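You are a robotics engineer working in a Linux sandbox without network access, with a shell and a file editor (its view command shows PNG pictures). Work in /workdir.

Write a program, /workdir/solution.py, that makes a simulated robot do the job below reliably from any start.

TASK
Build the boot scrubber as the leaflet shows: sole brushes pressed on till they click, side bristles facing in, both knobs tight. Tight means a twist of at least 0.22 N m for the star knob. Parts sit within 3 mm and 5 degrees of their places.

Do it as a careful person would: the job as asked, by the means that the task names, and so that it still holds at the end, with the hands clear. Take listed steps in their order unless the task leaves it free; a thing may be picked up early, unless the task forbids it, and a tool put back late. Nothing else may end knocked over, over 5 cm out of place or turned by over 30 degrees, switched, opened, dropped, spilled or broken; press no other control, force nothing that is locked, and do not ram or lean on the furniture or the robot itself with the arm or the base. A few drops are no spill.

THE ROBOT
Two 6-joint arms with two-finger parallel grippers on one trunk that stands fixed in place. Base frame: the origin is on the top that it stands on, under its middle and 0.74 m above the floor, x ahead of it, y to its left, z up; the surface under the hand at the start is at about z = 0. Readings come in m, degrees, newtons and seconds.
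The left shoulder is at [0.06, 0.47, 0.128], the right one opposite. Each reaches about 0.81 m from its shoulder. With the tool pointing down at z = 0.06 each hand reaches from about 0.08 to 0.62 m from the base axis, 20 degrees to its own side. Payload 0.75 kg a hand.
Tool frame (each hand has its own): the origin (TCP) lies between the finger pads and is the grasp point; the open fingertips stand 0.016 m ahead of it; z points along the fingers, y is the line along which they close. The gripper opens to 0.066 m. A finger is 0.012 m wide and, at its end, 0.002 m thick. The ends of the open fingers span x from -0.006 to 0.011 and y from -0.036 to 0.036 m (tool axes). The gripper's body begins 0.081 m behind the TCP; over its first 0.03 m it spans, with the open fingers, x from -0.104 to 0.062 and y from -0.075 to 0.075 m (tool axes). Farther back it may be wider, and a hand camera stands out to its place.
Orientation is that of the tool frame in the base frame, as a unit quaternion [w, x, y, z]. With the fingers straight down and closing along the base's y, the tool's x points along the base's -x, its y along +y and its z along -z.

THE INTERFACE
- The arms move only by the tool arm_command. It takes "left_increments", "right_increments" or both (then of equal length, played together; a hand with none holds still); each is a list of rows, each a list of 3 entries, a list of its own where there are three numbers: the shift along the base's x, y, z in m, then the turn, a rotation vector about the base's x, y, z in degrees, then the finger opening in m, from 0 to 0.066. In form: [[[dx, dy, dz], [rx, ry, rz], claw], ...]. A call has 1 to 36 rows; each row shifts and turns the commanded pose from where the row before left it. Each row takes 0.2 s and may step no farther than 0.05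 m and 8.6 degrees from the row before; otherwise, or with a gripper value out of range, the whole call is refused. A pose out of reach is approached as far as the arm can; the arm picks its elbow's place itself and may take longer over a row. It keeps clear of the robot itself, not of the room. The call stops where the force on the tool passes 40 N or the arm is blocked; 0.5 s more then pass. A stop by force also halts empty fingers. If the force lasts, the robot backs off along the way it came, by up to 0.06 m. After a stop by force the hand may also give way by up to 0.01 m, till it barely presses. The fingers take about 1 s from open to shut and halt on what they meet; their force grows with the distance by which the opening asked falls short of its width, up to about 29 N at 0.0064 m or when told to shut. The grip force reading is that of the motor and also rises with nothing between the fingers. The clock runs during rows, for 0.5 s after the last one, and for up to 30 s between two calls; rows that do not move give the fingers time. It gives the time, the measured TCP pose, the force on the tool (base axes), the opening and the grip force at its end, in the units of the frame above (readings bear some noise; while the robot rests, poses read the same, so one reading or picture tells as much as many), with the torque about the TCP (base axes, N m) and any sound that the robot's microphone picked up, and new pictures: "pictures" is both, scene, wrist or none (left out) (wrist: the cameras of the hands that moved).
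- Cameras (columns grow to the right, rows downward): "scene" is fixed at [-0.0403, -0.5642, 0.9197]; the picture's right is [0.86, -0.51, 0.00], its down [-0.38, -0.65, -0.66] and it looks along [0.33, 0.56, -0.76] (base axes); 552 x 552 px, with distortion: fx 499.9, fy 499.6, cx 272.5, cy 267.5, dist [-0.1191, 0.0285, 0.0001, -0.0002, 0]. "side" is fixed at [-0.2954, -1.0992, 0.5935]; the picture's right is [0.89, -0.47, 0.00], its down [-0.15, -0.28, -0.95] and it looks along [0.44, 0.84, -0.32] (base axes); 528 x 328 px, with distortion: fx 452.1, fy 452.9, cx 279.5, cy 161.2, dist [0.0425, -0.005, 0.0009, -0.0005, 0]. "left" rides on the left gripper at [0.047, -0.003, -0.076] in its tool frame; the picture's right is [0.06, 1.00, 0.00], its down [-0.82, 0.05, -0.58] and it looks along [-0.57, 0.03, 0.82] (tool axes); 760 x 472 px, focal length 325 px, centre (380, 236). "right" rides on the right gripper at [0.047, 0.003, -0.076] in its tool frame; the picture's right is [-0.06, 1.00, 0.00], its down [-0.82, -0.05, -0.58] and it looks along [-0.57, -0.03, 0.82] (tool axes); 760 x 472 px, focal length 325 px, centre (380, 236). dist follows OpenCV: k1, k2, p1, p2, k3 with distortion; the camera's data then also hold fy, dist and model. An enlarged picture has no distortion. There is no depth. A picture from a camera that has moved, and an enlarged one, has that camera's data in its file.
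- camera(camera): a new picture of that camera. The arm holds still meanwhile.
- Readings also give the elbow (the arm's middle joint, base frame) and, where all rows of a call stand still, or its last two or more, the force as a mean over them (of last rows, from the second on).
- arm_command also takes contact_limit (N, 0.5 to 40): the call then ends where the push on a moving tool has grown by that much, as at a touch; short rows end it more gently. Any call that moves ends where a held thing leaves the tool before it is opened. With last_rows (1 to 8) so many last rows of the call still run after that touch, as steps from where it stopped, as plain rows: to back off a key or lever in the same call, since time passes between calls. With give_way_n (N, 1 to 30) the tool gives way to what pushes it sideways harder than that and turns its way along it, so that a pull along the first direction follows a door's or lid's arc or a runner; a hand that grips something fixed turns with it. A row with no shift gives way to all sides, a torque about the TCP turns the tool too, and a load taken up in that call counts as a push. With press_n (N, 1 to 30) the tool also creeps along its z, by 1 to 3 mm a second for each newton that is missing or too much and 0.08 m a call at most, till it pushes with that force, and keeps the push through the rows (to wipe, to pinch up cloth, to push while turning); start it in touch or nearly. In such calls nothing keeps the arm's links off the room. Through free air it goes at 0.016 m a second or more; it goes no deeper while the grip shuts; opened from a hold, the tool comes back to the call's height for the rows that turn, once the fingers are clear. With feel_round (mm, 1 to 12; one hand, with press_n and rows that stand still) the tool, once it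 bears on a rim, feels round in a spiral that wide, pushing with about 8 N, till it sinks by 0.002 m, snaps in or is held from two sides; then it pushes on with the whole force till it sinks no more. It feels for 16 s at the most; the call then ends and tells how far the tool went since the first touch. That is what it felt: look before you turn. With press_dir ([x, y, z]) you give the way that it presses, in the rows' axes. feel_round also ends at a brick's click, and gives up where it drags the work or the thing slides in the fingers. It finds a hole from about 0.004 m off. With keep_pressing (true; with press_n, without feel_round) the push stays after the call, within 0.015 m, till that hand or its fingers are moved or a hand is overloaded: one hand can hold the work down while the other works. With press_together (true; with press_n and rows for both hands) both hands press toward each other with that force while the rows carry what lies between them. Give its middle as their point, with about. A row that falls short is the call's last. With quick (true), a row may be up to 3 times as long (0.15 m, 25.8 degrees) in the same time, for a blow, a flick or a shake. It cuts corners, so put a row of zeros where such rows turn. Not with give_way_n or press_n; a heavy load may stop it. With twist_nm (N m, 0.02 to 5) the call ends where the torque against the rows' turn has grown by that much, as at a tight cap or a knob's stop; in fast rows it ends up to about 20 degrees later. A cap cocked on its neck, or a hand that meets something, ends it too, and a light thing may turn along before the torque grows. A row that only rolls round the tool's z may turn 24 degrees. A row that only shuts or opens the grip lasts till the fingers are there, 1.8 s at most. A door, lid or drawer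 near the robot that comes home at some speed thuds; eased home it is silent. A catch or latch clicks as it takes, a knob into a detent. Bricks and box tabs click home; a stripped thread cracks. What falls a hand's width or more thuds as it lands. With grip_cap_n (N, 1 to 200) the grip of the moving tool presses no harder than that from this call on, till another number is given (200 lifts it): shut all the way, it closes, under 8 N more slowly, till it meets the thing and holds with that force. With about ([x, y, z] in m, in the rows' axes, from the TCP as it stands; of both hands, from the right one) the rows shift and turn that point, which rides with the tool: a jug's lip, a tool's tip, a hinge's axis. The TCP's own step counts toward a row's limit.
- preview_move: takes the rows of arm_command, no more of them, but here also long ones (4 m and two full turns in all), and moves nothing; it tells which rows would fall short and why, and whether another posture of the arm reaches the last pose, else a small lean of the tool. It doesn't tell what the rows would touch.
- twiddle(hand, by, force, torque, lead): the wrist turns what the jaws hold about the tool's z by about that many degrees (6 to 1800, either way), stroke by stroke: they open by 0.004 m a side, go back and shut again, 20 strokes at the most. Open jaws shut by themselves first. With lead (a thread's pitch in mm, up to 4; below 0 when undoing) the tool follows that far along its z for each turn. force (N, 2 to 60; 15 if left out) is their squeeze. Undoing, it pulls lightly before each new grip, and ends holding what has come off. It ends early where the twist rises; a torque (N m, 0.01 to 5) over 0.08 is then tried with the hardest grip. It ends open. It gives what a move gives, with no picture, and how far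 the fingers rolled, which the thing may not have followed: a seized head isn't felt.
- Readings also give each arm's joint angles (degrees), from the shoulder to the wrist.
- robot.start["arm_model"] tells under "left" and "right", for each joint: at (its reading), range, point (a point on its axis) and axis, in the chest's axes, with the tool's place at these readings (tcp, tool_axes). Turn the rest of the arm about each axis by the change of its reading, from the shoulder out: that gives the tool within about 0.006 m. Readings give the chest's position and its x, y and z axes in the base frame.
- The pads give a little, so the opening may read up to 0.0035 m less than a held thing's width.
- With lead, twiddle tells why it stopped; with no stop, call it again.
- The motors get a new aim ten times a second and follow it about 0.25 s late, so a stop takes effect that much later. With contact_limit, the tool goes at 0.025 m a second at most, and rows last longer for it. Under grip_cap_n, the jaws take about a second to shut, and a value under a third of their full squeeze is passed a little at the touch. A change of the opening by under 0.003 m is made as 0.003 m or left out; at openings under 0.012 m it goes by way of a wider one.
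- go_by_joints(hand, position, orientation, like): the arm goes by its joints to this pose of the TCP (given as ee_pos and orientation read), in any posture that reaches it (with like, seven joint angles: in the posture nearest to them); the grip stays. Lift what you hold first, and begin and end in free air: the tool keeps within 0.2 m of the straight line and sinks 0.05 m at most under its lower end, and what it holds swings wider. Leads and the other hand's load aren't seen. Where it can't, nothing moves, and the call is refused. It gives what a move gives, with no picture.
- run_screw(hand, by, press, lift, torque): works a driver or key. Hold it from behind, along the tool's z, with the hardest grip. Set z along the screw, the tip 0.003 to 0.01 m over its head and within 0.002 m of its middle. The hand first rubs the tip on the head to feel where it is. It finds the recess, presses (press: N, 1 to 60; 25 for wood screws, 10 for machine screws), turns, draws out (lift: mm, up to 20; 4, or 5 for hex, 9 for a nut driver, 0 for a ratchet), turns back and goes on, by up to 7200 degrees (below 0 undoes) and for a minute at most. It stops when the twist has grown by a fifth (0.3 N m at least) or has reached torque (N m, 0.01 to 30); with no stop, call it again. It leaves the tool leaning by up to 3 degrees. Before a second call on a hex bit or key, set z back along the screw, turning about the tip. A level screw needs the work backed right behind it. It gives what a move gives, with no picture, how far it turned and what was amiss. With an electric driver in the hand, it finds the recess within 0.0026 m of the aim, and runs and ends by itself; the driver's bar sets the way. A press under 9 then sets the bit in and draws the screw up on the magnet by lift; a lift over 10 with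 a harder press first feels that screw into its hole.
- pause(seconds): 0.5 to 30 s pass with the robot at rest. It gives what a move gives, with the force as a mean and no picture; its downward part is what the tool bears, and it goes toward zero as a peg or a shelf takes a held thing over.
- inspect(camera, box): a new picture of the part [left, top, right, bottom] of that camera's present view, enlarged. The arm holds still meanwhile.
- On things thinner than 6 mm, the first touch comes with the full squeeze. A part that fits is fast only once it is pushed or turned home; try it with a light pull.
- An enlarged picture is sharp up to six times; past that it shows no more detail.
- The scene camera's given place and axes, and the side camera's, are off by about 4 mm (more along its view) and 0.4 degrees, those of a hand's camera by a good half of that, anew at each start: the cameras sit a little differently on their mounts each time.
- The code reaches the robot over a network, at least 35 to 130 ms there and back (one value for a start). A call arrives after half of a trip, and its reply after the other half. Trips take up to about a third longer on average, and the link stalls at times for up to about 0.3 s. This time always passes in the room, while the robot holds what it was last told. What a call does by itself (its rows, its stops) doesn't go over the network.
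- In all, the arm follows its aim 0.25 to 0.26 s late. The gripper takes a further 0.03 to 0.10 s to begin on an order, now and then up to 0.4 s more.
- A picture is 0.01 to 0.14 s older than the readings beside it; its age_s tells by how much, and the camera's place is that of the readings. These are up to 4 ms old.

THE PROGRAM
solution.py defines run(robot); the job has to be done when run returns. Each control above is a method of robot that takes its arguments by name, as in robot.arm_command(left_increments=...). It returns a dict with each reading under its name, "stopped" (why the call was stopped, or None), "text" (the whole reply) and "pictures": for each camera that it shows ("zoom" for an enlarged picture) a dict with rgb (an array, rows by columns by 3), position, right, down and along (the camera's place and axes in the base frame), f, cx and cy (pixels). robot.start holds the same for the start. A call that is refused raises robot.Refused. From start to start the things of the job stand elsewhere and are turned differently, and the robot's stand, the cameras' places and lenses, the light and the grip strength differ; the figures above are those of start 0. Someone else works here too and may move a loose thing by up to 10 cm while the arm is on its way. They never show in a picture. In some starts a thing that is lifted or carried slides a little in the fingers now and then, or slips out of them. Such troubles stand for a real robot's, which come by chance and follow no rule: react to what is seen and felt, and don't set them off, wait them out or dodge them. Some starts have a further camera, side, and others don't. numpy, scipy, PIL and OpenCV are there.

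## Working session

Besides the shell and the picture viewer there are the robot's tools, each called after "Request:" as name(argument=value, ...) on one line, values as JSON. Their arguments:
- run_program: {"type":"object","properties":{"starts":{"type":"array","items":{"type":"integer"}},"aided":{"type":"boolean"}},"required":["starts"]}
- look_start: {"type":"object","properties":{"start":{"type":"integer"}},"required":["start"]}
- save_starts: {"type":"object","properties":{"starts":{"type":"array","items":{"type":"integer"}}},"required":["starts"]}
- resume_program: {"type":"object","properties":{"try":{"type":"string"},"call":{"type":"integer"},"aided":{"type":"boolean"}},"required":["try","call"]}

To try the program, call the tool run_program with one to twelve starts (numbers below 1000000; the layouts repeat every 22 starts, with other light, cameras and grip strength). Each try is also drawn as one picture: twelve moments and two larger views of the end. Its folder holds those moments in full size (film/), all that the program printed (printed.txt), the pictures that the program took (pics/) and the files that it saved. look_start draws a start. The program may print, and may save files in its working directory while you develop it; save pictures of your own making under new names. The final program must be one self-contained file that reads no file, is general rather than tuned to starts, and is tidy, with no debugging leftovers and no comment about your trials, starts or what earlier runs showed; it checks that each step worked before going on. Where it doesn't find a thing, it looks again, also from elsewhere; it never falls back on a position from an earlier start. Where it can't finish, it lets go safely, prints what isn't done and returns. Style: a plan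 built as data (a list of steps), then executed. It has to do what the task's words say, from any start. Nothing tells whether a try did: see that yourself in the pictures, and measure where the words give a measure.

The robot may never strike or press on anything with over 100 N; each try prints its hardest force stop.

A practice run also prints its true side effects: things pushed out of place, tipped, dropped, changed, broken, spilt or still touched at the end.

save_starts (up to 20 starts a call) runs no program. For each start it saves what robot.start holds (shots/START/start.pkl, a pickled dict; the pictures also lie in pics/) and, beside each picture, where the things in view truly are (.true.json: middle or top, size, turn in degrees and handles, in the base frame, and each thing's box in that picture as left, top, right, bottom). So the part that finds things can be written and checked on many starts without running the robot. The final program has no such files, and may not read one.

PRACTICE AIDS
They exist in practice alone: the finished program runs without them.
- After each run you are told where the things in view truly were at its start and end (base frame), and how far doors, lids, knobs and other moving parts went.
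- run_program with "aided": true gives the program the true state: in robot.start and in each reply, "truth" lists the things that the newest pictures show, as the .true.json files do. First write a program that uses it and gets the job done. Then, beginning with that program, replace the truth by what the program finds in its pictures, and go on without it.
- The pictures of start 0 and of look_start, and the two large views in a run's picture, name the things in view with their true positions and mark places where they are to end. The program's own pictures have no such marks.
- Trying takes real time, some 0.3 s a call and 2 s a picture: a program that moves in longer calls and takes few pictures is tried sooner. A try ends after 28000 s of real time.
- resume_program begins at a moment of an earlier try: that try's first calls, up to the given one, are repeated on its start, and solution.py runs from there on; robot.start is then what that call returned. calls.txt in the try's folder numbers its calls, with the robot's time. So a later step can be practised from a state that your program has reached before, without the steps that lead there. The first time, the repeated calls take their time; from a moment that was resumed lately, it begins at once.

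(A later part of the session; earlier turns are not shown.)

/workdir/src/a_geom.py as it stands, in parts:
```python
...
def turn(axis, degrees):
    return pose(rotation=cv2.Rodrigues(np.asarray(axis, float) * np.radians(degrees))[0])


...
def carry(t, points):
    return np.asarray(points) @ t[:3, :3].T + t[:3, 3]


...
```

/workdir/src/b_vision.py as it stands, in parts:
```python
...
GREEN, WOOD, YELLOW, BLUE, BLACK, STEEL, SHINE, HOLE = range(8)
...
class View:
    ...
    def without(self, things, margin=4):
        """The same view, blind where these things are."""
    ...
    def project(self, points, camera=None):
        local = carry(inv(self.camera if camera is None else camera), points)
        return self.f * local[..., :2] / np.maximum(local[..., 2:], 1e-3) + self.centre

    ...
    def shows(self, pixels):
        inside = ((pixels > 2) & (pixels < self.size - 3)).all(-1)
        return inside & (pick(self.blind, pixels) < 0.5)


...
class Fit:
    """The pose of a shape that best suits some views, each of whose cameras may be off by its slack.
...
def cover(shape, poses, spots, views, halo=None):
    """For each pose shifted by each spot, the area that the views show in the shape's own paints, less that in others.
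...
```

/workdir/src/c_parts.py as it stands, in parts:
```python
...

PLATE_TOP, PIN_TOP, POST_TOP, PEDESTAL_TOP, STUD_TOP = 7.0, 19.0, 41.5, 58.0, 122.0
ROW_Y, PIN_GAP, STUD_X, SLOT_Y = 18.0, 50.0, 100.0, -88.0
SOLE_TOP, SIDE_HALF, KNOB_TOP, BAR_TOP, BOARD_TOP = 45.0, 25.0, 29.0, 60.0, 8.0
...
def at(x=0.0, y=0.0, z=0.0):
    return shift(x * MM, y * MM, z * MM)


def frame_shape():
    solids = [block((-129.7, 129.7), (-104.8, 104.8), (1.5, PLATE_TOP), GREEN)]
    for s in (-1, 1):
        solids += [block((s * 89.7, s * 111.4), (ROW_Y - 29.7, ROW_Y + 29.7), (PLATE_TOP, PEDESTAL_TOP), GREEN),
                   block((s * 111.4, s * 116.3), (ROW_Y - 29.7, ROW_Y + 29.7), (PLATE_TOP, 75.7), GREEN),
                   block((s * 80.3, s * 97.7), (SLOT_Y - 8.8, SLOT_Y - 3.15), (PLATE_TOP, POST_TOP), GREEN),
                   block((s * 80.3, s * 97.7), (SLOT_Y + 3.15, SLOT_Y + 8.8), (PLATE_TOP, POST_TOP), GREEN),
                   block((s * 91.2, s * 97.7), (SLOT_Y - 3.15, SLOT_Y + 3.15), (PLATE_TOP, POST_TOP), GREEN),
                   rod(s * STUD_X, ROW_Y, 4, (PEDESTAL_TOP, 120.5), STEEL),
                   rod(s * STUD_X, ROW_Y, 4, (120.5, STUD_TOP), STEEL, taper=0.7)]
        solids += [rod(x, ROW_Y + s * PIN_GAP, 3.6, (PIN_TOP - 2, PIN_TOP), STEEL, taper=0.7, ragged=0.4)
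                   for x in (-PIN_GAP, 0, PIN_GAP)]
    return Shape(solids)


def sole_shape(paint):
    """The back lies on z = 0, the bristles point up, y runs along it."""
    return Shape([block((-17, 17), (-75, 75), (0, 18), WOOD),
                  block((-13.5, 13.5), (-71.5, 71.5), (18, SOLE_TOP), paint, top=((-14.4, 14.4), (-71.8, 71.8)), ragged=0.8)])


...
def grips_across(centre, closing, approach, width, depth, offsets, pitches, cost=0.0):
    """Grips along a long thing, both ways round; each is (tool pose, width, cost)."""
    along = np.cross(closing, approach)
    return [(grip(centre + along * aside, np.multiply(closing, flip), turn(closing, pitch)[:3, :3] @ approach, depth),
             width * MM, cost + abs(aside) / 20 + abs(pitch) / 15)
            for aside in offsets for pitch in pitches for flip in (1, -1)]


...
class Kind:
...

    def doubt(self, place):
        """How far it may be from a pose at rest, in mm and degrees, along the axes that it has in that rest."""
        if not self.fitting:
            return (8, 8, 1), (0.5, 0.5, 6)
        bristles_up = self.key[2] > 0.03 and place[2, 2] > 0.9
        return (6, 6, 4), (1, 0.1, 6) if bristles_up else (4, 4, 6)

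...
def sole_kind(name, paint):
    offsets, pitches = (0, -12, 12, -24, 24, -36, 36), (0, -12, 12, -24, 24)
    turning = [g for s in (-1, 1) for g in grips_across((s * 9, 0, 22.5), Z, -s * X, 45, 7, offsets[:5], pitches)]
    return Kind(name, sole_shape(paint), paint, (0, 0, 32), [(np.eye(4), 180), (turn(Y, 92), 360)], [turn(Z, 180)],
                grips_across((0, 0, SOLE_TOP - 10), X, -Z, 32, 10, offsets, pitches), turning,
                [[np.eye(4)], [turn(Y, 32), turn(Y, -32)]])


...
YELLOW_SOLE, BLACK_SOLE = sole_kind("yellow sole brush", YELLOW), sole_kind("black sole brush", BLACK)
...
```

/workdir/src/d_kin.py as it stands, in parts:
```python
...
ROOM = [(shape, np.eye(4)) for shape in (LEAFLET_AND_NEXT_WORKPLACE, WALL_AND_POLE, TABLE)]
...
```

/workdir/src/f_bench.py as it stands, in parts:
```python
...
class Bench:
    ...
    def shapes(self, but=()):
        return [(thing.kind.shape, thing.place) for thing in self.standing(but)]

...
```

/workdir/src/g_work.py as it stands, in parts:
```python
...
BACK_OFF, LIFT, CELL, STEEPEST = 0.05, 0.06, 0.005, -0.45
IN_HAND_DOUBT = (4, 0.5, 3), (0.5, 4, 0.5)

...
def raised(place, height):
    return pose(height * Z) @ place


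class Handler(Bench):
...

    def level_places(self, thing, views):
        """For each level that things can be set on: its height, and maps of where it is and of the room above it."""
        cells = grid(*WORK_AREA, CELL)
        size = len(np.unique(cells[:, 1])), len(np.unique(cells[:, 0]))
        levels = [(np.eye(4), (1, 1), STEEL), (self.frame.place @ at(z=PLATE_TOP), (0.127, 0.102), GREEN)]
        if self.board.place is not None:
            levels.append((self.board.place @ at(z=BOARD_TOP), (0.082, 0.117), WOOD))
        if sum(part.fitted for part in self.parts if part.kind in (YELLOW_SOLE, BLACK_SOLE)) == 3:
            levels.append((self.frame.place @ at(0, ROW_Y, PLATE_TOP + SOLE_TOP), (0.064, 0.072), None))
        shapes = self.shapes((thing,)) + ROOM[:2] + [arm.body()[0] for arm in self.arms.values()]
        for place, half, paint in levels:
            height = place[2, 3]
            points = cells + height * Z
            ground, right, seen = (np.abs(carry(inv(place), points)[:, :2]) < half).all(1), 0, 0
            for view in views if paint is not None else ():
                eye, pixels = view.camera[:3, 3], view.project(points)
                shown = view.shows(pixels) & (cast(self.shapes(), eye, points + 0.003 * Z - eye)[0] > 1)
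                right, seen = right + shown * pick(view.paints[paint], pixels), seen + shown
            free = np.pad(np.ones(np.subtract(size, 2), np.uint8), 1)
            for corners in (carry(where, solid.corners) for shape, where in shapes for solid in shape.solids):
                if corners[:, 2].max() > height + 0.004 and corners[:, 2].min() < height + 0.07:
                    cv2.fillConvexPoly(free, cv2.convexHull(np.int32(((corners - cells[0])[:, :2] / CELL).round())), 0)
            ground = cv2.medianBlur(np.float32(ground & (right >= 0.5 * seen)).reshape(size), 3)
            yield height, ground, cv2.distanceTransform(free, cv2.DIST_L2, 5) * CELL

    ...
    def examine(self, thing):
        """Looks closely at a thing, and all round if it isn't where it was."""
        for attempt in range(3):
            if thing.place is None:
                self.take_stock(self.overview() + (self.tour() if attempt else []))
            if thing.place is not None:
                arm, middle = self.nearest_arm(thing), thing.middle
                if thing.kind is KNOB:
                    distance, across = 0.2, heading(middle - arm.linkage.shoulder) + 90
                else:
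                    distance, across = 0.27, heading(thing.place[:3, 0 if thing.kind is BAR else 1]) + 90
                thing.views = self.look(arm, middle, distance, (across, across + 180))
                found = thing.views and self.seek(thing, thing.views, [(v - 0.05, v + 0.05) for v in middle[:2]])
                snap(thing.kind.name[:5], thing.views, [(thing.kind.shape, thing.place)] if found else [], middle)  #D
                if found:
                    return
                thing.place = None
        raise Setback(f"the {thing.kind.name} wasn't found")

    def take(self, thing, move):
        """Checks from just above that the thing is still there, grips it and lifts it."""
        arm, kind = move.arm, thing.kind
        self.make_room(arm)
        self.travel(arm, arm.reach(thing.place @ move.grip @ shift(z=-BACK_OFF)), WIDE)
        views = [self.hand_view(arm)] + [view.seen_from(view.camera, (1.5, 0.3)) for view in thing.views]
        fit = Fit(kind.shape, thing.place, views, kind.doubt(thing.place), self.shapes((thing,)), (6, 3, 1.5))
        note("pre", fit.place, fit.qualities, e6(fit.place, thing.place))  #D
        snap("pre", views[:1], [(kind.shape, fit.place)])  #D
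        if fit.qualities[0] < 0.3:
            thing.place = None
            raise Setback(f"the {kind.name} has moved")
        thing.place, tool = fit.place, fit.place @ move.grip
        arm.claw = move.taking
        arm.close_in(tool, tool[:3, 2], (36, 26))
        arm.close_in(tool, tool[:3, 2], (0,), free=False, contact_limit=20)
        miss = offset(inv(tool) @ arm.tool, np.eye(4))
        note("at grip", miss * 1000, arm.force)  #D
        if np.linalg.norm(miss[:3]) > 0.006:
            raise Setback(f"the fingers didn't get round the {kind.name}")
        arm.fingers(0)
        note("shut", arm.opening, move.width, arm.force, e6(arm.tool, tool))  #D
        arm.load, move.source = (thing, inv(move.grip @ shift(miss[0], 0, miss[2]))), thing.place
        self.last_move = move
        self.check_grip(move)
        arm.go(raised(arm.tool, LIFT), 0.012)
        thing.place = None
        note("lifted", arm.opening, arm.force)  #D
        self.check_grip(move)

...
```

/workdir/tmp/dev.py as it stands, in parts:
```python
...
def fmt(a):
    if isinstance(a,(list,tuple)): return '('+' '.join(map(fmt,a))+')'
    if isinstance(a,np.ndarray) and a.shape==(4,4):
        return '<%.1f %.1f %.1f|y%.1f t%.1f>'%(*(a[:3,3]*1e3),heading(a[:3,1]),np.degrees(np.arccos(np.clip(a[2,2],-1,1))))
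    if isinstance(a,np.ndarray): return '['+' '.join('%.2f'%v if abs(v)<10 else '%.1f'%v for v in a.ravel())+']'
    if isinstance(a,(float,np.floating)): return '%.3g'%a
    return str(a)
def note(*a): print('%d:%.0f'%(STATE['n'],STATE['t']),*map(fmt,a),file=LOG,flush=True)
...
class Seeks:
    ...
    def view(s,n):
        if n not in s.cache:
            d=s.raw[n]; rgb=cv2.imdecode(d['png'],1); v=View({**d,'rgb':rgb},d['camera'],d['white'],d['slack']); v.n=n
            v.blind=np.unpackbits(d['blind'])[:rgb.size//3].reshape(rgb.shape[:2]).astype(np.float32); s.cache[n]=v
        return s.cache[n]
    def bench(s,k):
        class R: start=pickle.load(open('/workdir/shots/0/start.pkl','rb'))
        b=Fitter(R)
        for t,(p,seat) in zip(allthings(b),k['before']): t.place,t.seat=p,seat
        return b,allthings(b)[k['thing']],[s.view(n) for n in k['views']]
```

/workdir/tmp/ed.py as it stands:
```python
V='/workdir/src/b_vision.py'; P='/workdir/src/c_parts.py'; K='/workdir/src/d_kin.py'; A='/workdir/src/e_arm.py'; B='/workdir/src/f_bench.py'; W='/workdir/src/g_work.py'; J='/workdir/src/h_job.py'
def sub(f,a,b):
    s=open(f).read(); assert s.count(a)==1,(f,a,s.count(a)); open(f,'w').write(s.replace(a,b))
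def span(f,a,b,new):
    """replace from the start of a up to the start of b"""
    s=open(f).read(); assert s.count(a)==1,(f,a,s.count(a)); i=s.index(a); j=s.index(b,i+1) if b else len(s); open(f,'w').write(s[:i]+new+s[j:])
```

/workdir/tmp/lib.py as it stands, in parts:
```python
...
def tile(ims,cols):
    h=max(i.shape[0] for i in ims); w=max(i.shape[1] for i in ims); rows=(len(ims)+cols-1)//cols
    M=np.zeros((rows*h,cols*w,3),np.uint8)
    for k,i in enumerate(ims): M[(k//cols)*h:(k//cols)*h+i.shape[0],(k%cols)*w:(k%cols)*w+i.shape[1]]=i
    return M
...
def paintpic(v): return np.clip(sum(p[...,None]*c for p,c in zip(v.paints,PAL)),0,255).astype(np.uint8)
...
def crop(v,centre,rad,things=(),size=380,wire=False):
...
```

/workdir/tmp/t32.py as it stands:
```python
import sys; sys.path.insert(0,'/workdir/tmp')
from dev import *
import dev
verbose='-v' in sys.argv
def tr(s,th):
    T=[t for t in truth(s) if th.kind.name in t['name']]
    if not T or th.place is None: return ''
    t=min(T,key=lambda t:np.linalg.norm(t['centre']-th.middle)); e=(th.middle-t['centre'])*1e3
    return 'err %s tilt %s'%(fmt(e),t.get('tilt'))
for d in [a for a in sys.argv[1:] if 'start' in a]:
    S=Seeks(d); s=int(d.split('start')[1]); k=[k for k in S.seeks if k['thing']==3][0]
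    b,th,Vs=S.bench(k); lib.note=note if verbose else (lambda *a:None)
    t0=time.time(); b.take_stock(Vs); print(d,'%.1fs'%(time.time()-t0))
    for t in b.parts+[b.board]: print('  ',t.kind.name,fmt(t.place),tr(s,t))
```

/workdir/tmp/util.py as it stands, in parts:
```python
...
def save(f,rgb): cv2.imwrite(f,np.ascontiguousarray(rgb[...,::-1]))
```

View /workdir/runs/019_start13/s057_pre.jpg

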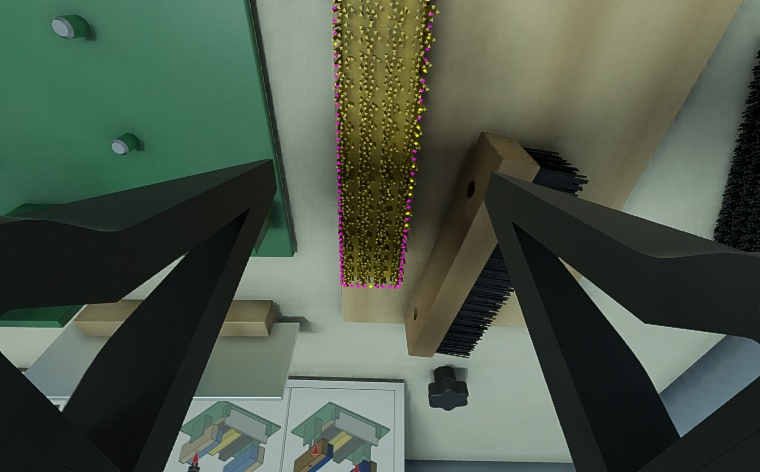

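```bash
cd /workdir; cat > tmp/e3.py <<'E'
import sys; sys.path.insert(0,'/workdir/tmp')
from ed import *
sub(P,'= 7.0, 19.0, 41.5, 58.0, 122.0','= 8.0, 20.0, 42.5, 58.8, 122.5')
sub(P,'(1.5, PLATE_TOP)','(2.5, PLATE_TOP)'); sub(P,'(PLATE_TOP, 75.7)','(PLATE_TOP, 76.5)')
sub(P,'(PEDESTAL_TOP, 120.5)','(PEDESTAL_TOP, STUD_TOP - 1.5)'); sub(P,'(120.5, STUD_TOP)','(STUD_TOP - 1.5, STUD_TOP)')
sub(P,'top=((-14.4, 14.4), (-71.8, 71.8))','top=((-14.7, 14.7), (-72, 72))')
sub(P,'grips_across((0, 0, SOLE_TOP - 10), X, -Z, 32, 10, offsets, pitches)','grips_across((0, 0, SOLE_TOP - 11), X, -Z, 32, 11, offsets, pitches)')
sub(P,'''    def doubt(self, place):
        """How far it may be from a pose at rest, in mm and degrees, along the axes that it has in that rest."""''','''    def doubt(self, place, height=4.0):
        """How far it may be from a pose at rest, in mm and degrees, along the axes that it has in that rest."""''')
sub(P,'return (6, 6, 4), (1, 0.1, 6) if bristles_up else (4, 4, 6)','return (6, 6, height), (height / 4, 0.1, 6) if bristles_up else (height, height, 6)')
span(W,'        levels = [(np.eye(4), (1, 1), STEEL)','        shapes = self.shapes((thing,)) + ROOM[:2]','')
sub(W,'        for place, half, paint in levels:\n','        for place, half, paint in self.levels():\n')
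sub(W,'    def level_places(self','''    def levels(self):
        """The flat tops that things can stand on: the pose of each, its half sizes and its paint."""
        levels = [(np.eye(4), (1, 1), STEEL), (self.frame.place @ at(z=PLATE_TOP), (0.127, 0.102), GREEN)]
        if self.board.place is not None:
            levels.append((self.board.place @ at(z=BOARD_TOP), (0.082, 0.117), WOOD))
        if sum(part.fitted for part in self.parts if part.kind in (YELLOW_SOLE, BLACK_SOLE)) == 3:
            levels.append((self.frame.place @ at(0, ROW_Y, PLATE_TOP + SOLE_TOP), (0.064, 0.072), None))
        return levels

    def ground(self, thing):
        """Measures a thing anew as standing on the level under it, if it was seen within a few mm of that or below."""
        kind = thing.kind
        heights = np.sort(carry(thing.place, kind.shape.corners)[:, 2])
        level = max(place[2, 3] for place, half, _ in self.levels() if (np.abs(carry(inv(place), thing.middle)[:2]) < half).all())
        flat = heights[3] - heights[0] < 0.003
        if heights[0] < (level + 0.0045 if flat else 0):
            guess = raised(thing.place, level - heights[:4].mean() if flat else -heights[0])
            thing.place = Fit(kind.shape, guess, thing.views, kind.doubt(guess, 0.2), self.shapes((thing,)), (5, 2.5, 1.2)).place
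        note("ground", level, heights[:4] * 1000, thing.place)  #D

    def level_places(self''')
sub(W,'''                if found:
                    return
''','''                if found:
                    return self.ground(thing)
''')
sub(W,'kind.doubt(thing.place), self.shapes((thing,)), (6, 3, 1.5))','kind.doubt(thing.place, 0.3), self.shapes((thing,)), (6, 3, 1.5))')
sub(W,'IN_HAND_DOUBT = (4, 0.5, 3)','IN_HAND_DOUBT = (4, 0.5, 1)')
E
python tmp/e3.py; python tmp/t32.py 013_start5 019_start13 019_start0 -v | grep -E "board|^0|None" | cut -c1-150
```

```text
0:0   cand yellow sole brush 180 <293.0 294.1 6.8|y179.5 t1.0> 0.652 0.967 2.5 0.688 0 0 0
0:0   cand yellow sole brush 180 <259.6 294.0 7.5|y-179.4 t0.1> 0.395 0.765 2.65 0.334 0 0 0
0:0   cand yellow sole brush 180 <320.2 294.4 7.1|y-179.7 t0.1> 0.415 0.795 2.58 0.391 0 0 0
0:0   cand yellow sole brush 360 <295.6 330.7 28.1|y-1.8 t79.2> 0.484 0.97 2.31 0.689 0 0 6.02
0:0 seek yellow sole brush <293.0 294.1 6.8|y179.5 t1.0>
0:0   cand side brush 360 <268.9 -115.4 31.0|y169.7 t0.5> 0.836 0.993 1.54 1.22 0.972 2.64 0
0:0   cand side brush 360 <252.7 -203.0 32.1|y169.5 t0.8> 0.797 0.977 1.16 1.19 0.977 1.86 0
0:0   cand side brush 360 <253.5 -112.1 30.0|y170.5 t1.3> 0.57 0.871 1.49 0.865 0 2.66 0
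0:0 seek side brush <268.9 -115.4 31.0|y169.7 t0.5>
0:0   cand side brush 360 <252.9 -203.2 32.4|y169.8 t0.4> 0.795 0.977 1.16 1.19 0.981 1.84 0
0:0   cand side brush 360 <265.1 -136.6 28.9|y-10.7 t5.2> 0.252 0.593 1.78 0.235 0 0 0
0:0   cand side brush 360 <228.5 -198.1 31.5|y169.7 t0.4> 0.498 0.803 1.08 0.573 0 1.87 0
0:0   cand side brush 180 <258.0 -163.6 17.5|y170.8 t71.6> 0.239 0.719 1.27 0.445 0 1.71 13.5
0:0 seek side brush <252.9 -203.2 32.4|y169.8 t0.4>
0:0   cand black sole brush 180 <294.9 367.2 -0.6|y-179.4 t0.2> 0.494 0.912 2.81 0.51 0 0 0
0:0   cand black sole brush 180 <289.5 408.1 1.5|y132.0 t0.0> 0.166 0.908 2.83 0.498 0 0 0
0:0   cand black sole brush 180 <268.5 440.1 -3.0|y142.7 t3.9> 0.472 0.905 2.82 0.51 0 0 5.16
0:0   cand black sole brush 360 <291.5 466.6 22.1|y-37.6 t86.8> 0.697 1 2.83 0.892 0 0 0
0:0   cand black sole brush 360 <331.1 437.2 22.7|y-35.3 t88.0> 0.397 0.903 2.76 0.714 0 0 0
0:0   cand black sole brush 360 <267.3 484.0 20.7|y-37.7 t87.0> 0.526 0.792 2.85 0.45 0 0 0
0:0 seek black sole brush <291.5 466.6 22.1|y-37.6 t86.8>
0:0   cand black sole brush 180 <292.2 356.9 6.6|y-179.6 t0.2> 0.746 0.957 2.48 0.581 0 0 0
0:0   cand black sole brush 180 <287.2 389.3 1.8|y-147.3 t0.7> 0.163 0.75 1.28 0.216 0 0 0
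0:0   cand black sole brush 180 <322.8 369.4 -2.7|y-179.0 t1.0> 0.328 0.732 2.42 0.132 0 0 1.06
0:0   cand black sole brush 360 <299.8 402.5 20.4|y0.6 t78.0> 0.449 0.852 2.34 0.612 0 0 6.99
0:0   cand black sole brush 360 <345.8 414.6 23.9|y-44.8 t96.0> 0.262 0.748 1.03 0.252 0 0 0
0:0   cand black sole brush 360 <280.8 406.9 25.0|y0.6 t91.0> 0.36 0.732 2.3 0.384 0 0 0
0:0 seek black sole brush <292.2 356.9 6.6|y-179.6 t0.2>
0:0   cand star knob 60 <406.0 417.0 6.1|y142.4 t0.9> 0.848 0.832 3.78 0.859 0 0 0
0:0   cand star knob 60 <502.6 497.8 -3.6|y88.2 t0.6> 0.876 0.864 3.83 0.968 0.999 2 1.03
0:0   cand star knob 60 <687.5 371.9 4.5|y143.9 t1.1> 0.144 0.972 0.891 1.15 0 0 0
0:0   cand star knob 60 <503.4 501.0 29.8|y-32.5 t179.0> 0.468 0.858 3.89 0.953 0.661 3.03 0
0:0   cand star knob 60 <406.7 418.2 40.8|y-96.9 t172.1> 0.457 0.805 3.79 0.784 0.468 2.78 0.938
0:0   cand star knob 60 <682.5 371.9 33.5|y-39.2 t178.2> 0.0937 0.951 0.953 1.1 1 0.724 0
0:0   cand star knob 360 <502.4 515.0 8.2|y102.7 t67.8> 0.461 0.843 3.91 0.879 0 0 0
0:0   cand star knob 360 <519.0 506.7 5.7|y30.0 t62.0> 0.536 0.846 3.8 0.931 0 0 0.767
0:0   cand star knob 360 <391.7 409.2 19.0|y-162.3 t68.6> 0.327 0.837 3.63 0.844 0.883 1.46 0
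0:0 seek star knob <502.6 497.8 -3.6|y88.2 t0.6>
0:0   cand star knob 60 <406.0 417.0 6.1|y142.4 t0.9> 0.848 0.832 3.78 0.859 0 0 0
0:0   cand star knob 60 <687.5 371.9 4.5|y143.9 t1.1> 0.144 0.972 0.891 1.15 0 0 0
0:0   cand star knob 60 <646.7 377.0 5.3|y144.8 t0.6> 0.0914 0.65 1.37 0.449 0 0 0
0:0   cand star knob 60 <406.7 418.2 40.8|y-96.9 t172.1> 0.457 0.805 3.79 0.784 0.468 2.78 0.938
0:0   cand star knob 60 <682.5 371.9 33.5|y-39.2 t178.2> 0.0937 0.951 0.953 1.1 1 0.724 0
0:0   cand star knob 60 <649.1 369.6 33.3|y-60.3 t177.0> 0.0966 0.713 1.14 0.511 0 0.725 0
0:0   cand star knob 360 <391.7 409.2 19.0|y-162.3 t68.6> 0.327 0.837 3.63 0.844 0.883 1.46 0
0:0   cand star knob 360 <420.1 423.0 15.5|y31.7 t59.2> 0.402 0.794 3.79 0.811 0 0 0.833
0:0   cand star knob 360 <404.0 401.5 17.4|y-93.3 t64.6> 0.341 0.823 3.65 0.857 1 1.32 0
0:0 seek star knob <406.0 417.0 6.1|y142.4 t0.9>
0:0   cand mud bar in its holder 360 <480.5 149.2 -1.2|y-2.2 t0.8> 0.596 0.913 4.2 -0.109 0 0 0
0:0   cand mud bar in its holder 360 <495.0 152.6 -0.7|y-169.4 t0.4> 0.194 0.892 3.75 -0.0718 0 0 0
0:0   cand mud bar in its holder 360 <192.6 -126.3 0.5|y169.8 t0.8> 0.15 0.971 1.15 0.0244 0 0 0
0:0   cand mud bar in its holder 360 <192.6 -126.4 0.6|y-10.2 t0.7> 0.15 0.97 1.15 0.0236 0 0 0
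0:0   cand mud bar in its holder 360 <189.3 -145.7 0.8|y170.1 t1.0> 0.131 0.978 0.965 0.00668 0 0 0
0:0   cand mud bar in its holder 360 <505.6 135.5 0.1|y-168.6 t0.1> 0.0582 0.827 2.74 -0.0454 0 0 0
0:0 seek mud bar <480.6 149.2 6.8|y-2.2 t0.8>
0:0   cand board 180 <325.1 343.9 0.4|y-168.5 t1.0> 0.151 0.799 0.97 -0.139 0 0 0
0:0   cand board 180 <339.5 329.0 0.1|y-106.3 t0.7> 0.0788 0.847 0.611 -0.0495 0 0 0
0:0   cand board 180 <293.3 321.6 0.1|y90.2 t0.5> 0.279 0.666 0.456 -0.172 0 0 0
0:0 seek board None
013_start5 22.4s
   board None 
0:0   cand yellow sole brush 180 <271.0 265.7 7.7|y-179.1 t0.4> 0.746 0.998 2.74 0.88 0 0 0
0:0   cand yellow sole brush 180 <298.1 267.1 7.0|y-179.0 t0.3> 0.509 0.832 2.72 0.565 0 0 0
0:0   cand yellow sole brush 180 <244.6 266.0 7.2|y-178.9 t0.1> 0.501 0.812 2.89 0.504 0 0 0
0:0   cand yellow sole brush 360 <278.1 309.7 30.7|y1.2 t96.3> 0.384 0.989 2.59 0.887 0 0 0.182
0:0   cand yellow sole brush 360 <316.8 317.6 25.7|y-6.3 t95.2> 0.301 0.71 2.55 0.396 0 0 1.31
0:0   cand yellow sole brush 360 <275.6 231.6 26.5|y-179.3 t79.5> 0.299 0.996 1.94 0.424 0 0 5.54
0:0 seek yellow sole brush <271.0 265.7 7.7|y-179.1 t0.4>
0:0   cand side brush 360 <349.8 -99.7 29.3|y-178.0 t0.6> 0.83 0.997 1.88 1.28 0.881 3.38 0
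0:0   cand side brush 360 <322.5 -209.9 30.7|y-179.6 t0.8> 0.852 0.993 1.46 1.16 0.958 2.94 0
0:0   cand side brush 360 <324.2 -152.5 31.3|y0.3 t10.4> 0.47 0.953 1.95 0.732 0 3.51 3.39
0:0   cand side brush 180 <322.5 -195.7 11.6|y-180.0 t79.9> 0.462 0.607 2.12 0.21 0.000614 0.434 6.51
0:0 seek side brush <322.5 -209.9 30.7|y-179.6 t0.8>
0:0   cand side brush 360 <349.8 -99.7 29.3|y-178.0 t0.6> 0.83 0.997 1.88 1.28 0.881 3.38 0
0:0   cand side brush 360 <317.8 -100.2 27.8|y-178.5 t1.5> 0.466 0.785 1.79 0.706 0 3.14 0
0:0   cand side brush 360 <381.1 -98.5 29.2|y-178.3 t1.0> 0.503 0.749 2.01 0.451 0 3.36 0
0:0 seek side brush <349.8 -99.7 29.3|y-178.0 t0.6>
0:0   cand black sole brush 360 <266.8 510.7 16.5|y27.1 t91.6> 0.906 0.987 2.64 0.852 0 0 0
0:0   cand black sole brush 360 <237.3 496.2 15.8|y27.0 t91.5> 0.6 0.771 2.57 0.39 0 0 0
0:0   cand black sole brush 360 <346.0 306.4 25.6|y170.8 t92.8> 0.808 0.703 1.84 0.15 0 0 0
0:0 seek black sole brush <266.8 510.7 16.5|y27.1 t91.6>
0:0   cand black sole brush 360 <346.0 306.4 25.6|y170.8 t92.8> 0.808 0.703 1.84 0.15 0 0 0
0:0   cand black sole brush 360 <319.7 311.1 25.7|y170.9 t93.0> 0.554 0.578 1.89 -0.0632 0 0 0
0:0 seek black sole brush <346.0 306.4 25.6|y170.8 t92.8>
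0:0   cand star knob 60 <512.4 345.6 -0.5|y99.0 t0.7> 0.713 0.856 4.23 0.945 0 0 0
0:0   cand star knob 60 <395.1 409.6 7.0|y142.6 t0.6> 0.813 0.768 3.73 0.699 0 0 0
0:0   cand star knob 60 <515.7 348.2 33.4|y-45.9 t174.9> 0.307 0.817 4.51 0.795 0.443 2.97 0
0:0   cand star knob 60 <396.8 415.8 38.3|y-69.4 t173.4> 0.241 0.73 3.71 0.619 0.447 2.81 0
0:0   cand star knob 360 <526.6 353.1 12.4|y35.7 t64.4> 0.457 0.83 4.06 0.907 0 0 0
0:0   cand star knob 360 <499.3 334.8 14.2|y-132.4 t67.0> 0.464 0.834 3.8 0.881 0.867 2.84 0
0:0   cand star knob 360 <511.5 362.0 14.4|y76.4 t73.7> 0.419 0.854 3.97 0.88 0.86 1 1.62
0:0 seek star knob <499.3 334.8 14.2|y-132.4 t67.0>
0:0   cand star knob 60 <395.1 409.6 7.0|y142.6 t0.6> 0.813 0.768 3.73 0.699 0 0 0
0:0   cand star knob 60 <396.8 415.8 38.3|y-69.4 t173.4> 0.241 0.73 3.71 0.619 0.447 2.81 0
0:0   cand star knob 360 <392.1 396.7 16.5|y-130.4 t65.9> 0.444 0.811 3.59 0.787 1 1.53 0.909
0:0   cand star knob 360 <414.0 417.1 15.4|y35.7 t64.2> 0.381 0.743 3.8 0.673 0 0 0.0548
0:0   cand star knob 360 <399.6 394.2 18.1|y-75.1 t68.8> 0.35 0.772 3.65 0.715 1 1.31 0
0:0 seek star knob <392.1 396.7 16.5|y-130.4 t65.9>
0:0   cand mud bar in its holder 360 <338.1 -115.9 -2.2|y-88.1 t0.3> 0.125 0.989 2.8 -0.0342 0 0 0
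0:0   cand mud bar in its holder 360 <358.5 267.4 -1.5|y92.0 t0.6> 0.176 0.939 1.83 -0.199 0 0 0
0:0   cand mud bar in its holder 360 <358.6 267.3 -1.4|y-88.0 t0.6> 0.176 0.938 1.81 -0.202 0 0 0
0:0   cand mud bar in its holder 360 <330.2 -215.5 -0.4|y-89.5 t0.6> 0.146 0.999 0.823 0.00884 0 0 0
0:0   cand mud bar in its holder 360 <300.7 -118.9 -0.9|y-88.0 t0.2> 0.0834 0.996 2.5 -0.148 0 0 0
0:0   cand mud bar in its holder 360 <337.8 -115.1 0.1|y102.5 t0.2> 0.0253 0.995 1.87 -0.0637 0 0 0
0:0 seek mud bar None
0:0   cand board 180 <309.0 332.2 0.1|y-179.1 t0.0> 0.894 0.971 1.15 0.132 0 0 0
0:0   cand board 180 <308.6 332.0 -0.9|y-178.8 t0.2> 0.816 0.959 1.16 0.115 0 0 0
0:0   cand board 180 <275.5 294.2 0.6|y90.8 t0.5> 0.511 0.762 1.04 -0.186 0 0 0
0:0 seek board <309.0 332.2 0.1|y-179.1 t0.0>
019_start13 19.2s
   mud bar None 
   board <309.0 332.2 0.1|y-179.1 t0.0> err [-1.96 4.22 0.14] tilt 0
0:0   cand yellow sole brush 180 <365.4 497.7 3.6|y173.1 t2.1> 0.336 0.414 3.35 -0.138 0 0 0
0:0   cand yellow sole brush 360 <365.4 479.5 13.9|y173.6 t91.3> 0.87 0.993 2.87 0.654 0 0 0.72
0:0   cand yellow sole brush 360 <336.5 482.8 13.7|y173.7 t91.3> 0.6 0.82 2.83 0.285 0 0 1.79
0:0   cand yellow sole brush 360 <390.4 476.7 13.6|y173.6 t91.4> 0.599 0.81 2.9 0.27 0 0 0.791
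0:0 seek yellow sole brush <365.4 479.5 13.9|y173.6 t91.3>
0:0   cand side brush 360 <322.7 -123.5 28.5|y177.8 t5.1> 0.887 0.999 1.87 1.27 0.946 3.45 0.157
0:0   cand side brush 360 <184.4 -185.1 33.1|y16.0 t0.8> 0.868 0.996 1.68 1 0.959 1.92 0
0:0   cand side brush 360 <197.6 -237.0 35.5|y-163.9 t5.2> 0.558 0.999 1.16 0.933 0.484 1.94 0
0:0   cand side brush 180 <191.5 -207.6 11.8|y-160.6 t101.2> 0.186 0.843 1.96 0.602 0.0795 0.076 6.54
0:0   cand side brush 180 <143.8 -224.7 15.9|y-159.2 t102.2> 0.127 0.694 1.6 0.296 0 0.0726 5.48
0:0 seek side brush <322.7 -123.5 28.5|y177.8 t5.1>
0:0   cand side brush 360 <184.4 -185.1 33.1|y16.0 t0.8> 0.87 0.996 1.68 1 0.959 1.92 0
0:0   cand side brush 360 <197.6 -237.0 35.5|y-163.9 t5.2> 0.558 0.999 1.16 0.933 0.484 1.94 0
0:0   cand side brush 360 <158.8 -192.6 34.4|y15.5 t1.4> 0.662 0.893 1.61 0.694 0 1.93 0
0:0   cand side brush 180 <191.5 -207.6 11.8|y-160.6 t101.2> 0.186 0.843 1.96 0.602 0.0795 0.076 6.54
0:0   cand side brush 180 <143.8 -224.7 15.9|y-159.2 t102.2> 0.127 0.694 1.6 0.296 0 0.0726 5.48
0:0 seek side brush <184.4 -185.1 33.1|y16.0 t0.8>
0:0   cand black sole brush 180 <285.7 351.1 4.5|y175.8 t0.3> 0.732 0.993 2.8 0.881 0 0 0
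0:0   cand black sole brush 180 <290.4 416.7 3.7|y177.3 t1.3> 0.554 0.986 2.69 0.705 0 0 0
0:0   cand black sole brush 180 <309.7 349.1 4.5|y175.7 t0.3> 0.485 0.852 2.78 0.611 0 0 0
0:0   cand black sole brush 360 <282.5 313.0 12.8|y175.1 t78.9> 0.402 0.976 2.29 0.722 0 0 7.73
0:0   cand black sole brush 360 <287.0 392.1 25.4|y-2.9 t98.5> 0.418 0.874 2.63 0.528 0 0 2.59
0:0   cand black sole brush 360 <320.4 310.3 12.9|y175.8 t78.8> 0.282 0.807 2.21 0.451 0 0 7.04
0:0 seek black sole brush <285.7 351.1 4.5|y175.8 t0.3>
0:0   cand black sole brush 180 <290.3 416.0 4.2|y177.2 t1.3> 0.635 0.988 2.69 0.841 0 0 0
0:0   cand black sole brush 180 <262.6 418.8 3.2|y177.7 t1.6> 0.378 0.811 2.71 0.474 0 0 0
0:0   cand black sole brush 180 <277.6 386.3 3.3|y140.8 t0.5> 0.213 0.822 1.33 0.537 0 0 0
0:0   cand black sole brush 360 <295.8 383.1 7.5|y175.8 t73.5> 0.588 0.969 2.43 0.72 0 0 17.4
0:0   cand black sole brush 360 <297.3 459.6 25.5|y-6.2 t89.8> 0.401 0.935 2.66 0.507 0 0 0
0:0   cand black sole brush 360 <322.8 381.5 12.2|y176.4 t74.5> 0.328 0.795 2.55 0.408 0 0 19.6
0:0 seek black sole brush <290.3 416.0 4.2|y177.2 t1.3>
0:0   cand star knob 60 <550.8 395.7 -3.8|y110.0 t0.6> 0.875 0.912 4.91 1.07 0 0 1.27
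0:0   cand star knob 60 <275.7 290.4 4.8|y95.7 t1.2> 0.873 0.915 2.45 1.14 0 0 0
0:0   cand star knob 60 <419.1 569.5 8.0|y100.0 t2.7> 0.14 0.557 1.36 0.278 0 0 0
0:0   cand star knob 60 <547.9 393.4 35.8|y-70.1 t168.4> 0.433 0.889 4.85 1.06 0.684 4.4 4.62
0:0   cand star knob 60 <279.3 298.1 33.0|y-76.7 t178.3> 0.301 0.796 2.52 0.838 0.799 1.9 0
0:0   cand star knob 60 <406.3 578.3 35.7|y-24.4 t176.8> 0.141 0.688 1.9 0.413 0 0.678 0
0:0   cand star knob 360 <554.4 411.1 12.3|y71.4 t70.6> 0.386 0.877 4.76 0.963 0 0 0
0:0   cand star knob 360 <567.3 399.1 8.3|y15.8 t66.2> 0.469 0.876 4.84 1.01 0 0 0
0:0   cand star knob 360 <565.9 393.7 9.1|y-16.9 t58.0> 0.399 0.842 4.79 0.887 0 0 2.08
0:0 seek star knob <275.7 290.4 4.8|y95.7 t1.2>
0:0   cand star knob 60 <550.8 395.7 -3.8|y110.0 t0.6> 0.875 0.912 4.91 1.07 0 0 1.27
0:0   cand star knob 60 <419.1 569.5 8.0|y100.0 t2.7> 0.14 0.557 1.36 0.278 0 0 0
0:0   cand star knob 60 <547.9 393.4 35.8|y-70.1 t168.4> 0.433 0.889 4.85 1.06 0.684 4.4 4.62
0:0   cand star knob 60 <406.3 578.3 35.7|y-24.4 t176.8> 0.141 0.688 1.9 0.413 0 0.678 0
0:0   cand star knob 60 <348.9 574.5 29.1|y-32.7 t175.7> 0.0523 0.623 2.96 0.202 0.0747 2.45 0
0:0   cand star knob 360 <554.4 411.1 12.3|y71.4 t70.6> 0.386 0.877 4.76 0.963 0 0 0
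0:0   cand star knob 360 <567.3 399.1 8.3|y15.8 t66.2> 0.469 0.876 4.84 1.01 0 0 0
0:0   cand star knob 360 <565.9 393.7 9.1|y-16.9 t58.0> 0.399 0.842 4.79 0.887 0 0 2.08
0:0 seek star knob <550.8 395.7 -3.8|y110.0 t0.6>
0:0   cand mud bar in its holder 360 <439.8 140.9 -1.4|y0.6 t1.9> 0.713 0.972 4.04 0.032 0 0 0
0:0   cand mud bar in its holder 360 <439.8 140.9 -1.4|y-179.4 t1.9> 0.713 0.972 4.04 0.032 0 0 0
0:0   cand mud bar in its holder 360 <244.3 326.0 -0.0|y-160.4 t0.8> 0.0449 0.939 1.48 -0.124 0 0 0
0:0   cand mud bar in its holder 360 <268.6 309.4 0.4|y51.8 t0.4> 0.0414 0.982 1.12 -0.227 0 0 0
0:0   cand mud bar in its holder 360 <376.3 400.1 -0.4|y86.1 t0.9> 0.069 0.955 1.65 -0.222 0 0 0
0:0   cand mud bar in its holder 360 <269.3 307.8 -1.3|y92.6 t0.2> 0.0412 0.992 1.89 -0.353 0 0 0
0:0 seek mud bar <440.1 140.9 6.6|y0.6 t1.9>
0:0   cand board 180 <324.8 345.9 -1.2|y175.6 t0.1> 0.881 0.989 1.36 0.155 0 0 0
0:0   cand board 180 <356.4 309.2 -0.1|y85.3 t0.6> 0.513 0.821 1.27 -0.145 0 0 0
0:0   cand board 180 <334.5 325.9 0.4|y-127.8 t0.3> 0.0497 0.796 1.37 -0.212 0 0 0
0:0 seek board <324.8 345.9 -1.2|y175.6 t0.1>
019_start0 24.5s
   board <324.8 345.9 -1.2|y175.6 t0.1> err [0.77 -4.09 -1.16] tilt 0
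```

```bash
cd /workdir; cat > tmp/t35.py <<'E'
import sys; sys.path.insert(0,'/workdir/tmp')
from dev import *
lib.note=lambda *a:None
S=Seeks('019_start13'); k=[k for k in S.seeks if k['thing']==10][0]; b,th,Vs=S.bench(k)
p=at(438,124)@turn(Z,-87)
f=Fit(HELD_BAR.shape,p,Vs,HELD_BAR.doubt(p),b.shapes()); print(fmt(f.place),f.quality)
fresh=[v.without(b.shapes(),2) for v in Vs]
for q in (f.place,at(338,-116)@turn(Z,-178),at(358,267)@turn(Z,2)):
    print([round(cover(HELD_BAR.shape,[q],np.zeros((1,3)),[v],.025)[0,0]*1e4) for v in fresh])
ims=[]
for v in fresh:
    if v.shows(v.project(f.place[:3,3])):
        vv=copy.copy(v); vv.rgb=np.uint8(paintpic(v)*(1-.6*v.blind[...,None])); ims+=[crop(v,f.place[:3,3],.12,[(HELD_BAR.shape,f.place)],280),crop(vv,f.place[:3,3],.12,size=280)]
save('tmp/a.jpg',tile(ims,4))
E
python tmp/t35.py
```

```text
<440.0 123.5 -0.3|y3.2 t1.4> 0.5297652308510914
[-1, 0, 44, 0, -10, -19, -22]
[0, 0, 0, 12, 8, 15, 16]
[2, 0, 4, 0, 3, 14, 9]
```

View /workdir/tmp/a.jpg

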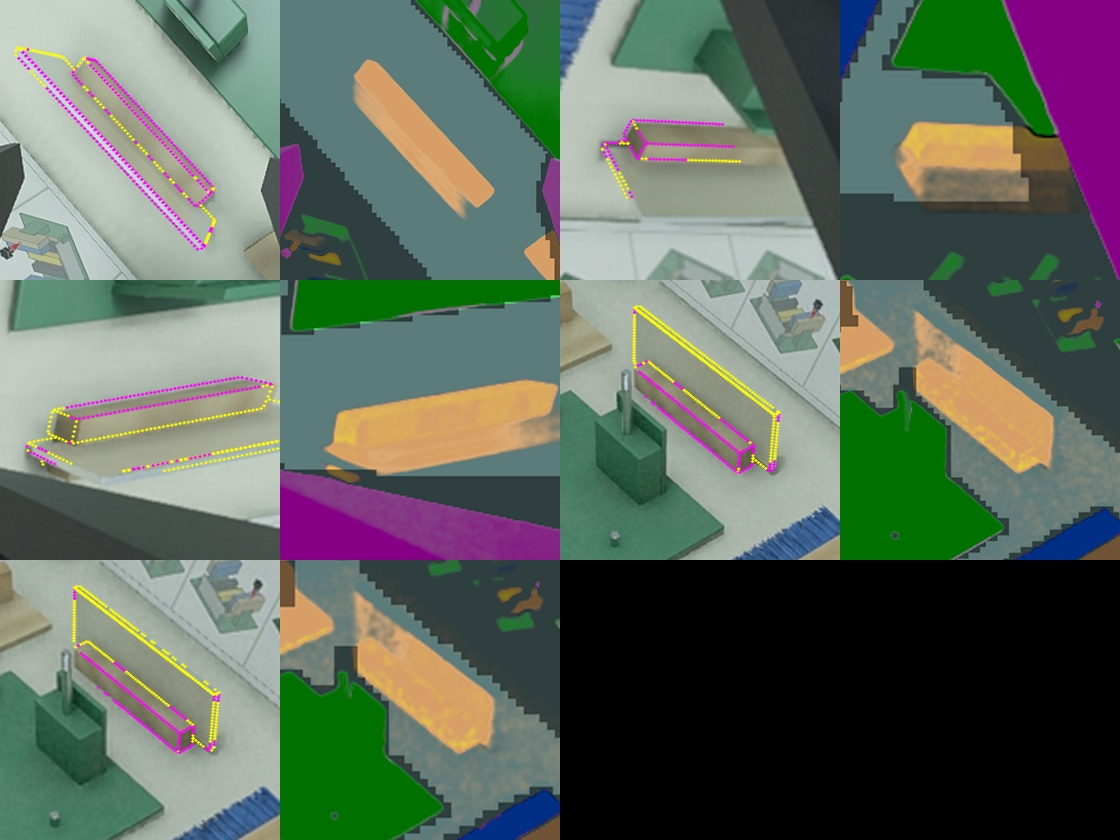

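```bash
cd /workdir; grep -ho '{"name": "side brush board"[^}]*}' shots/*/pics/*.true.json | cut -c28-140 | sort -u | head -8; cat > tmp/t36.py <<'E'
import sys; sys.path.insert(0,'/workdir/tmp')
from dev import *
ims=[]
for d in ('019_start0','019_start13','013_start14'):
    S=Seeks(d); k=[k for k in S.seeks if k['thing']==3][0]
    for n in k['views'][3:5]+k['views'][-1:]:
        ims.append(crop(S.view(n),np.array([.27,-.15,.01]),.16,size=400))
save('tmp/a.jpg',tile(ims,3))
E
python tmp/t36.py
```

```text
(no output)
```

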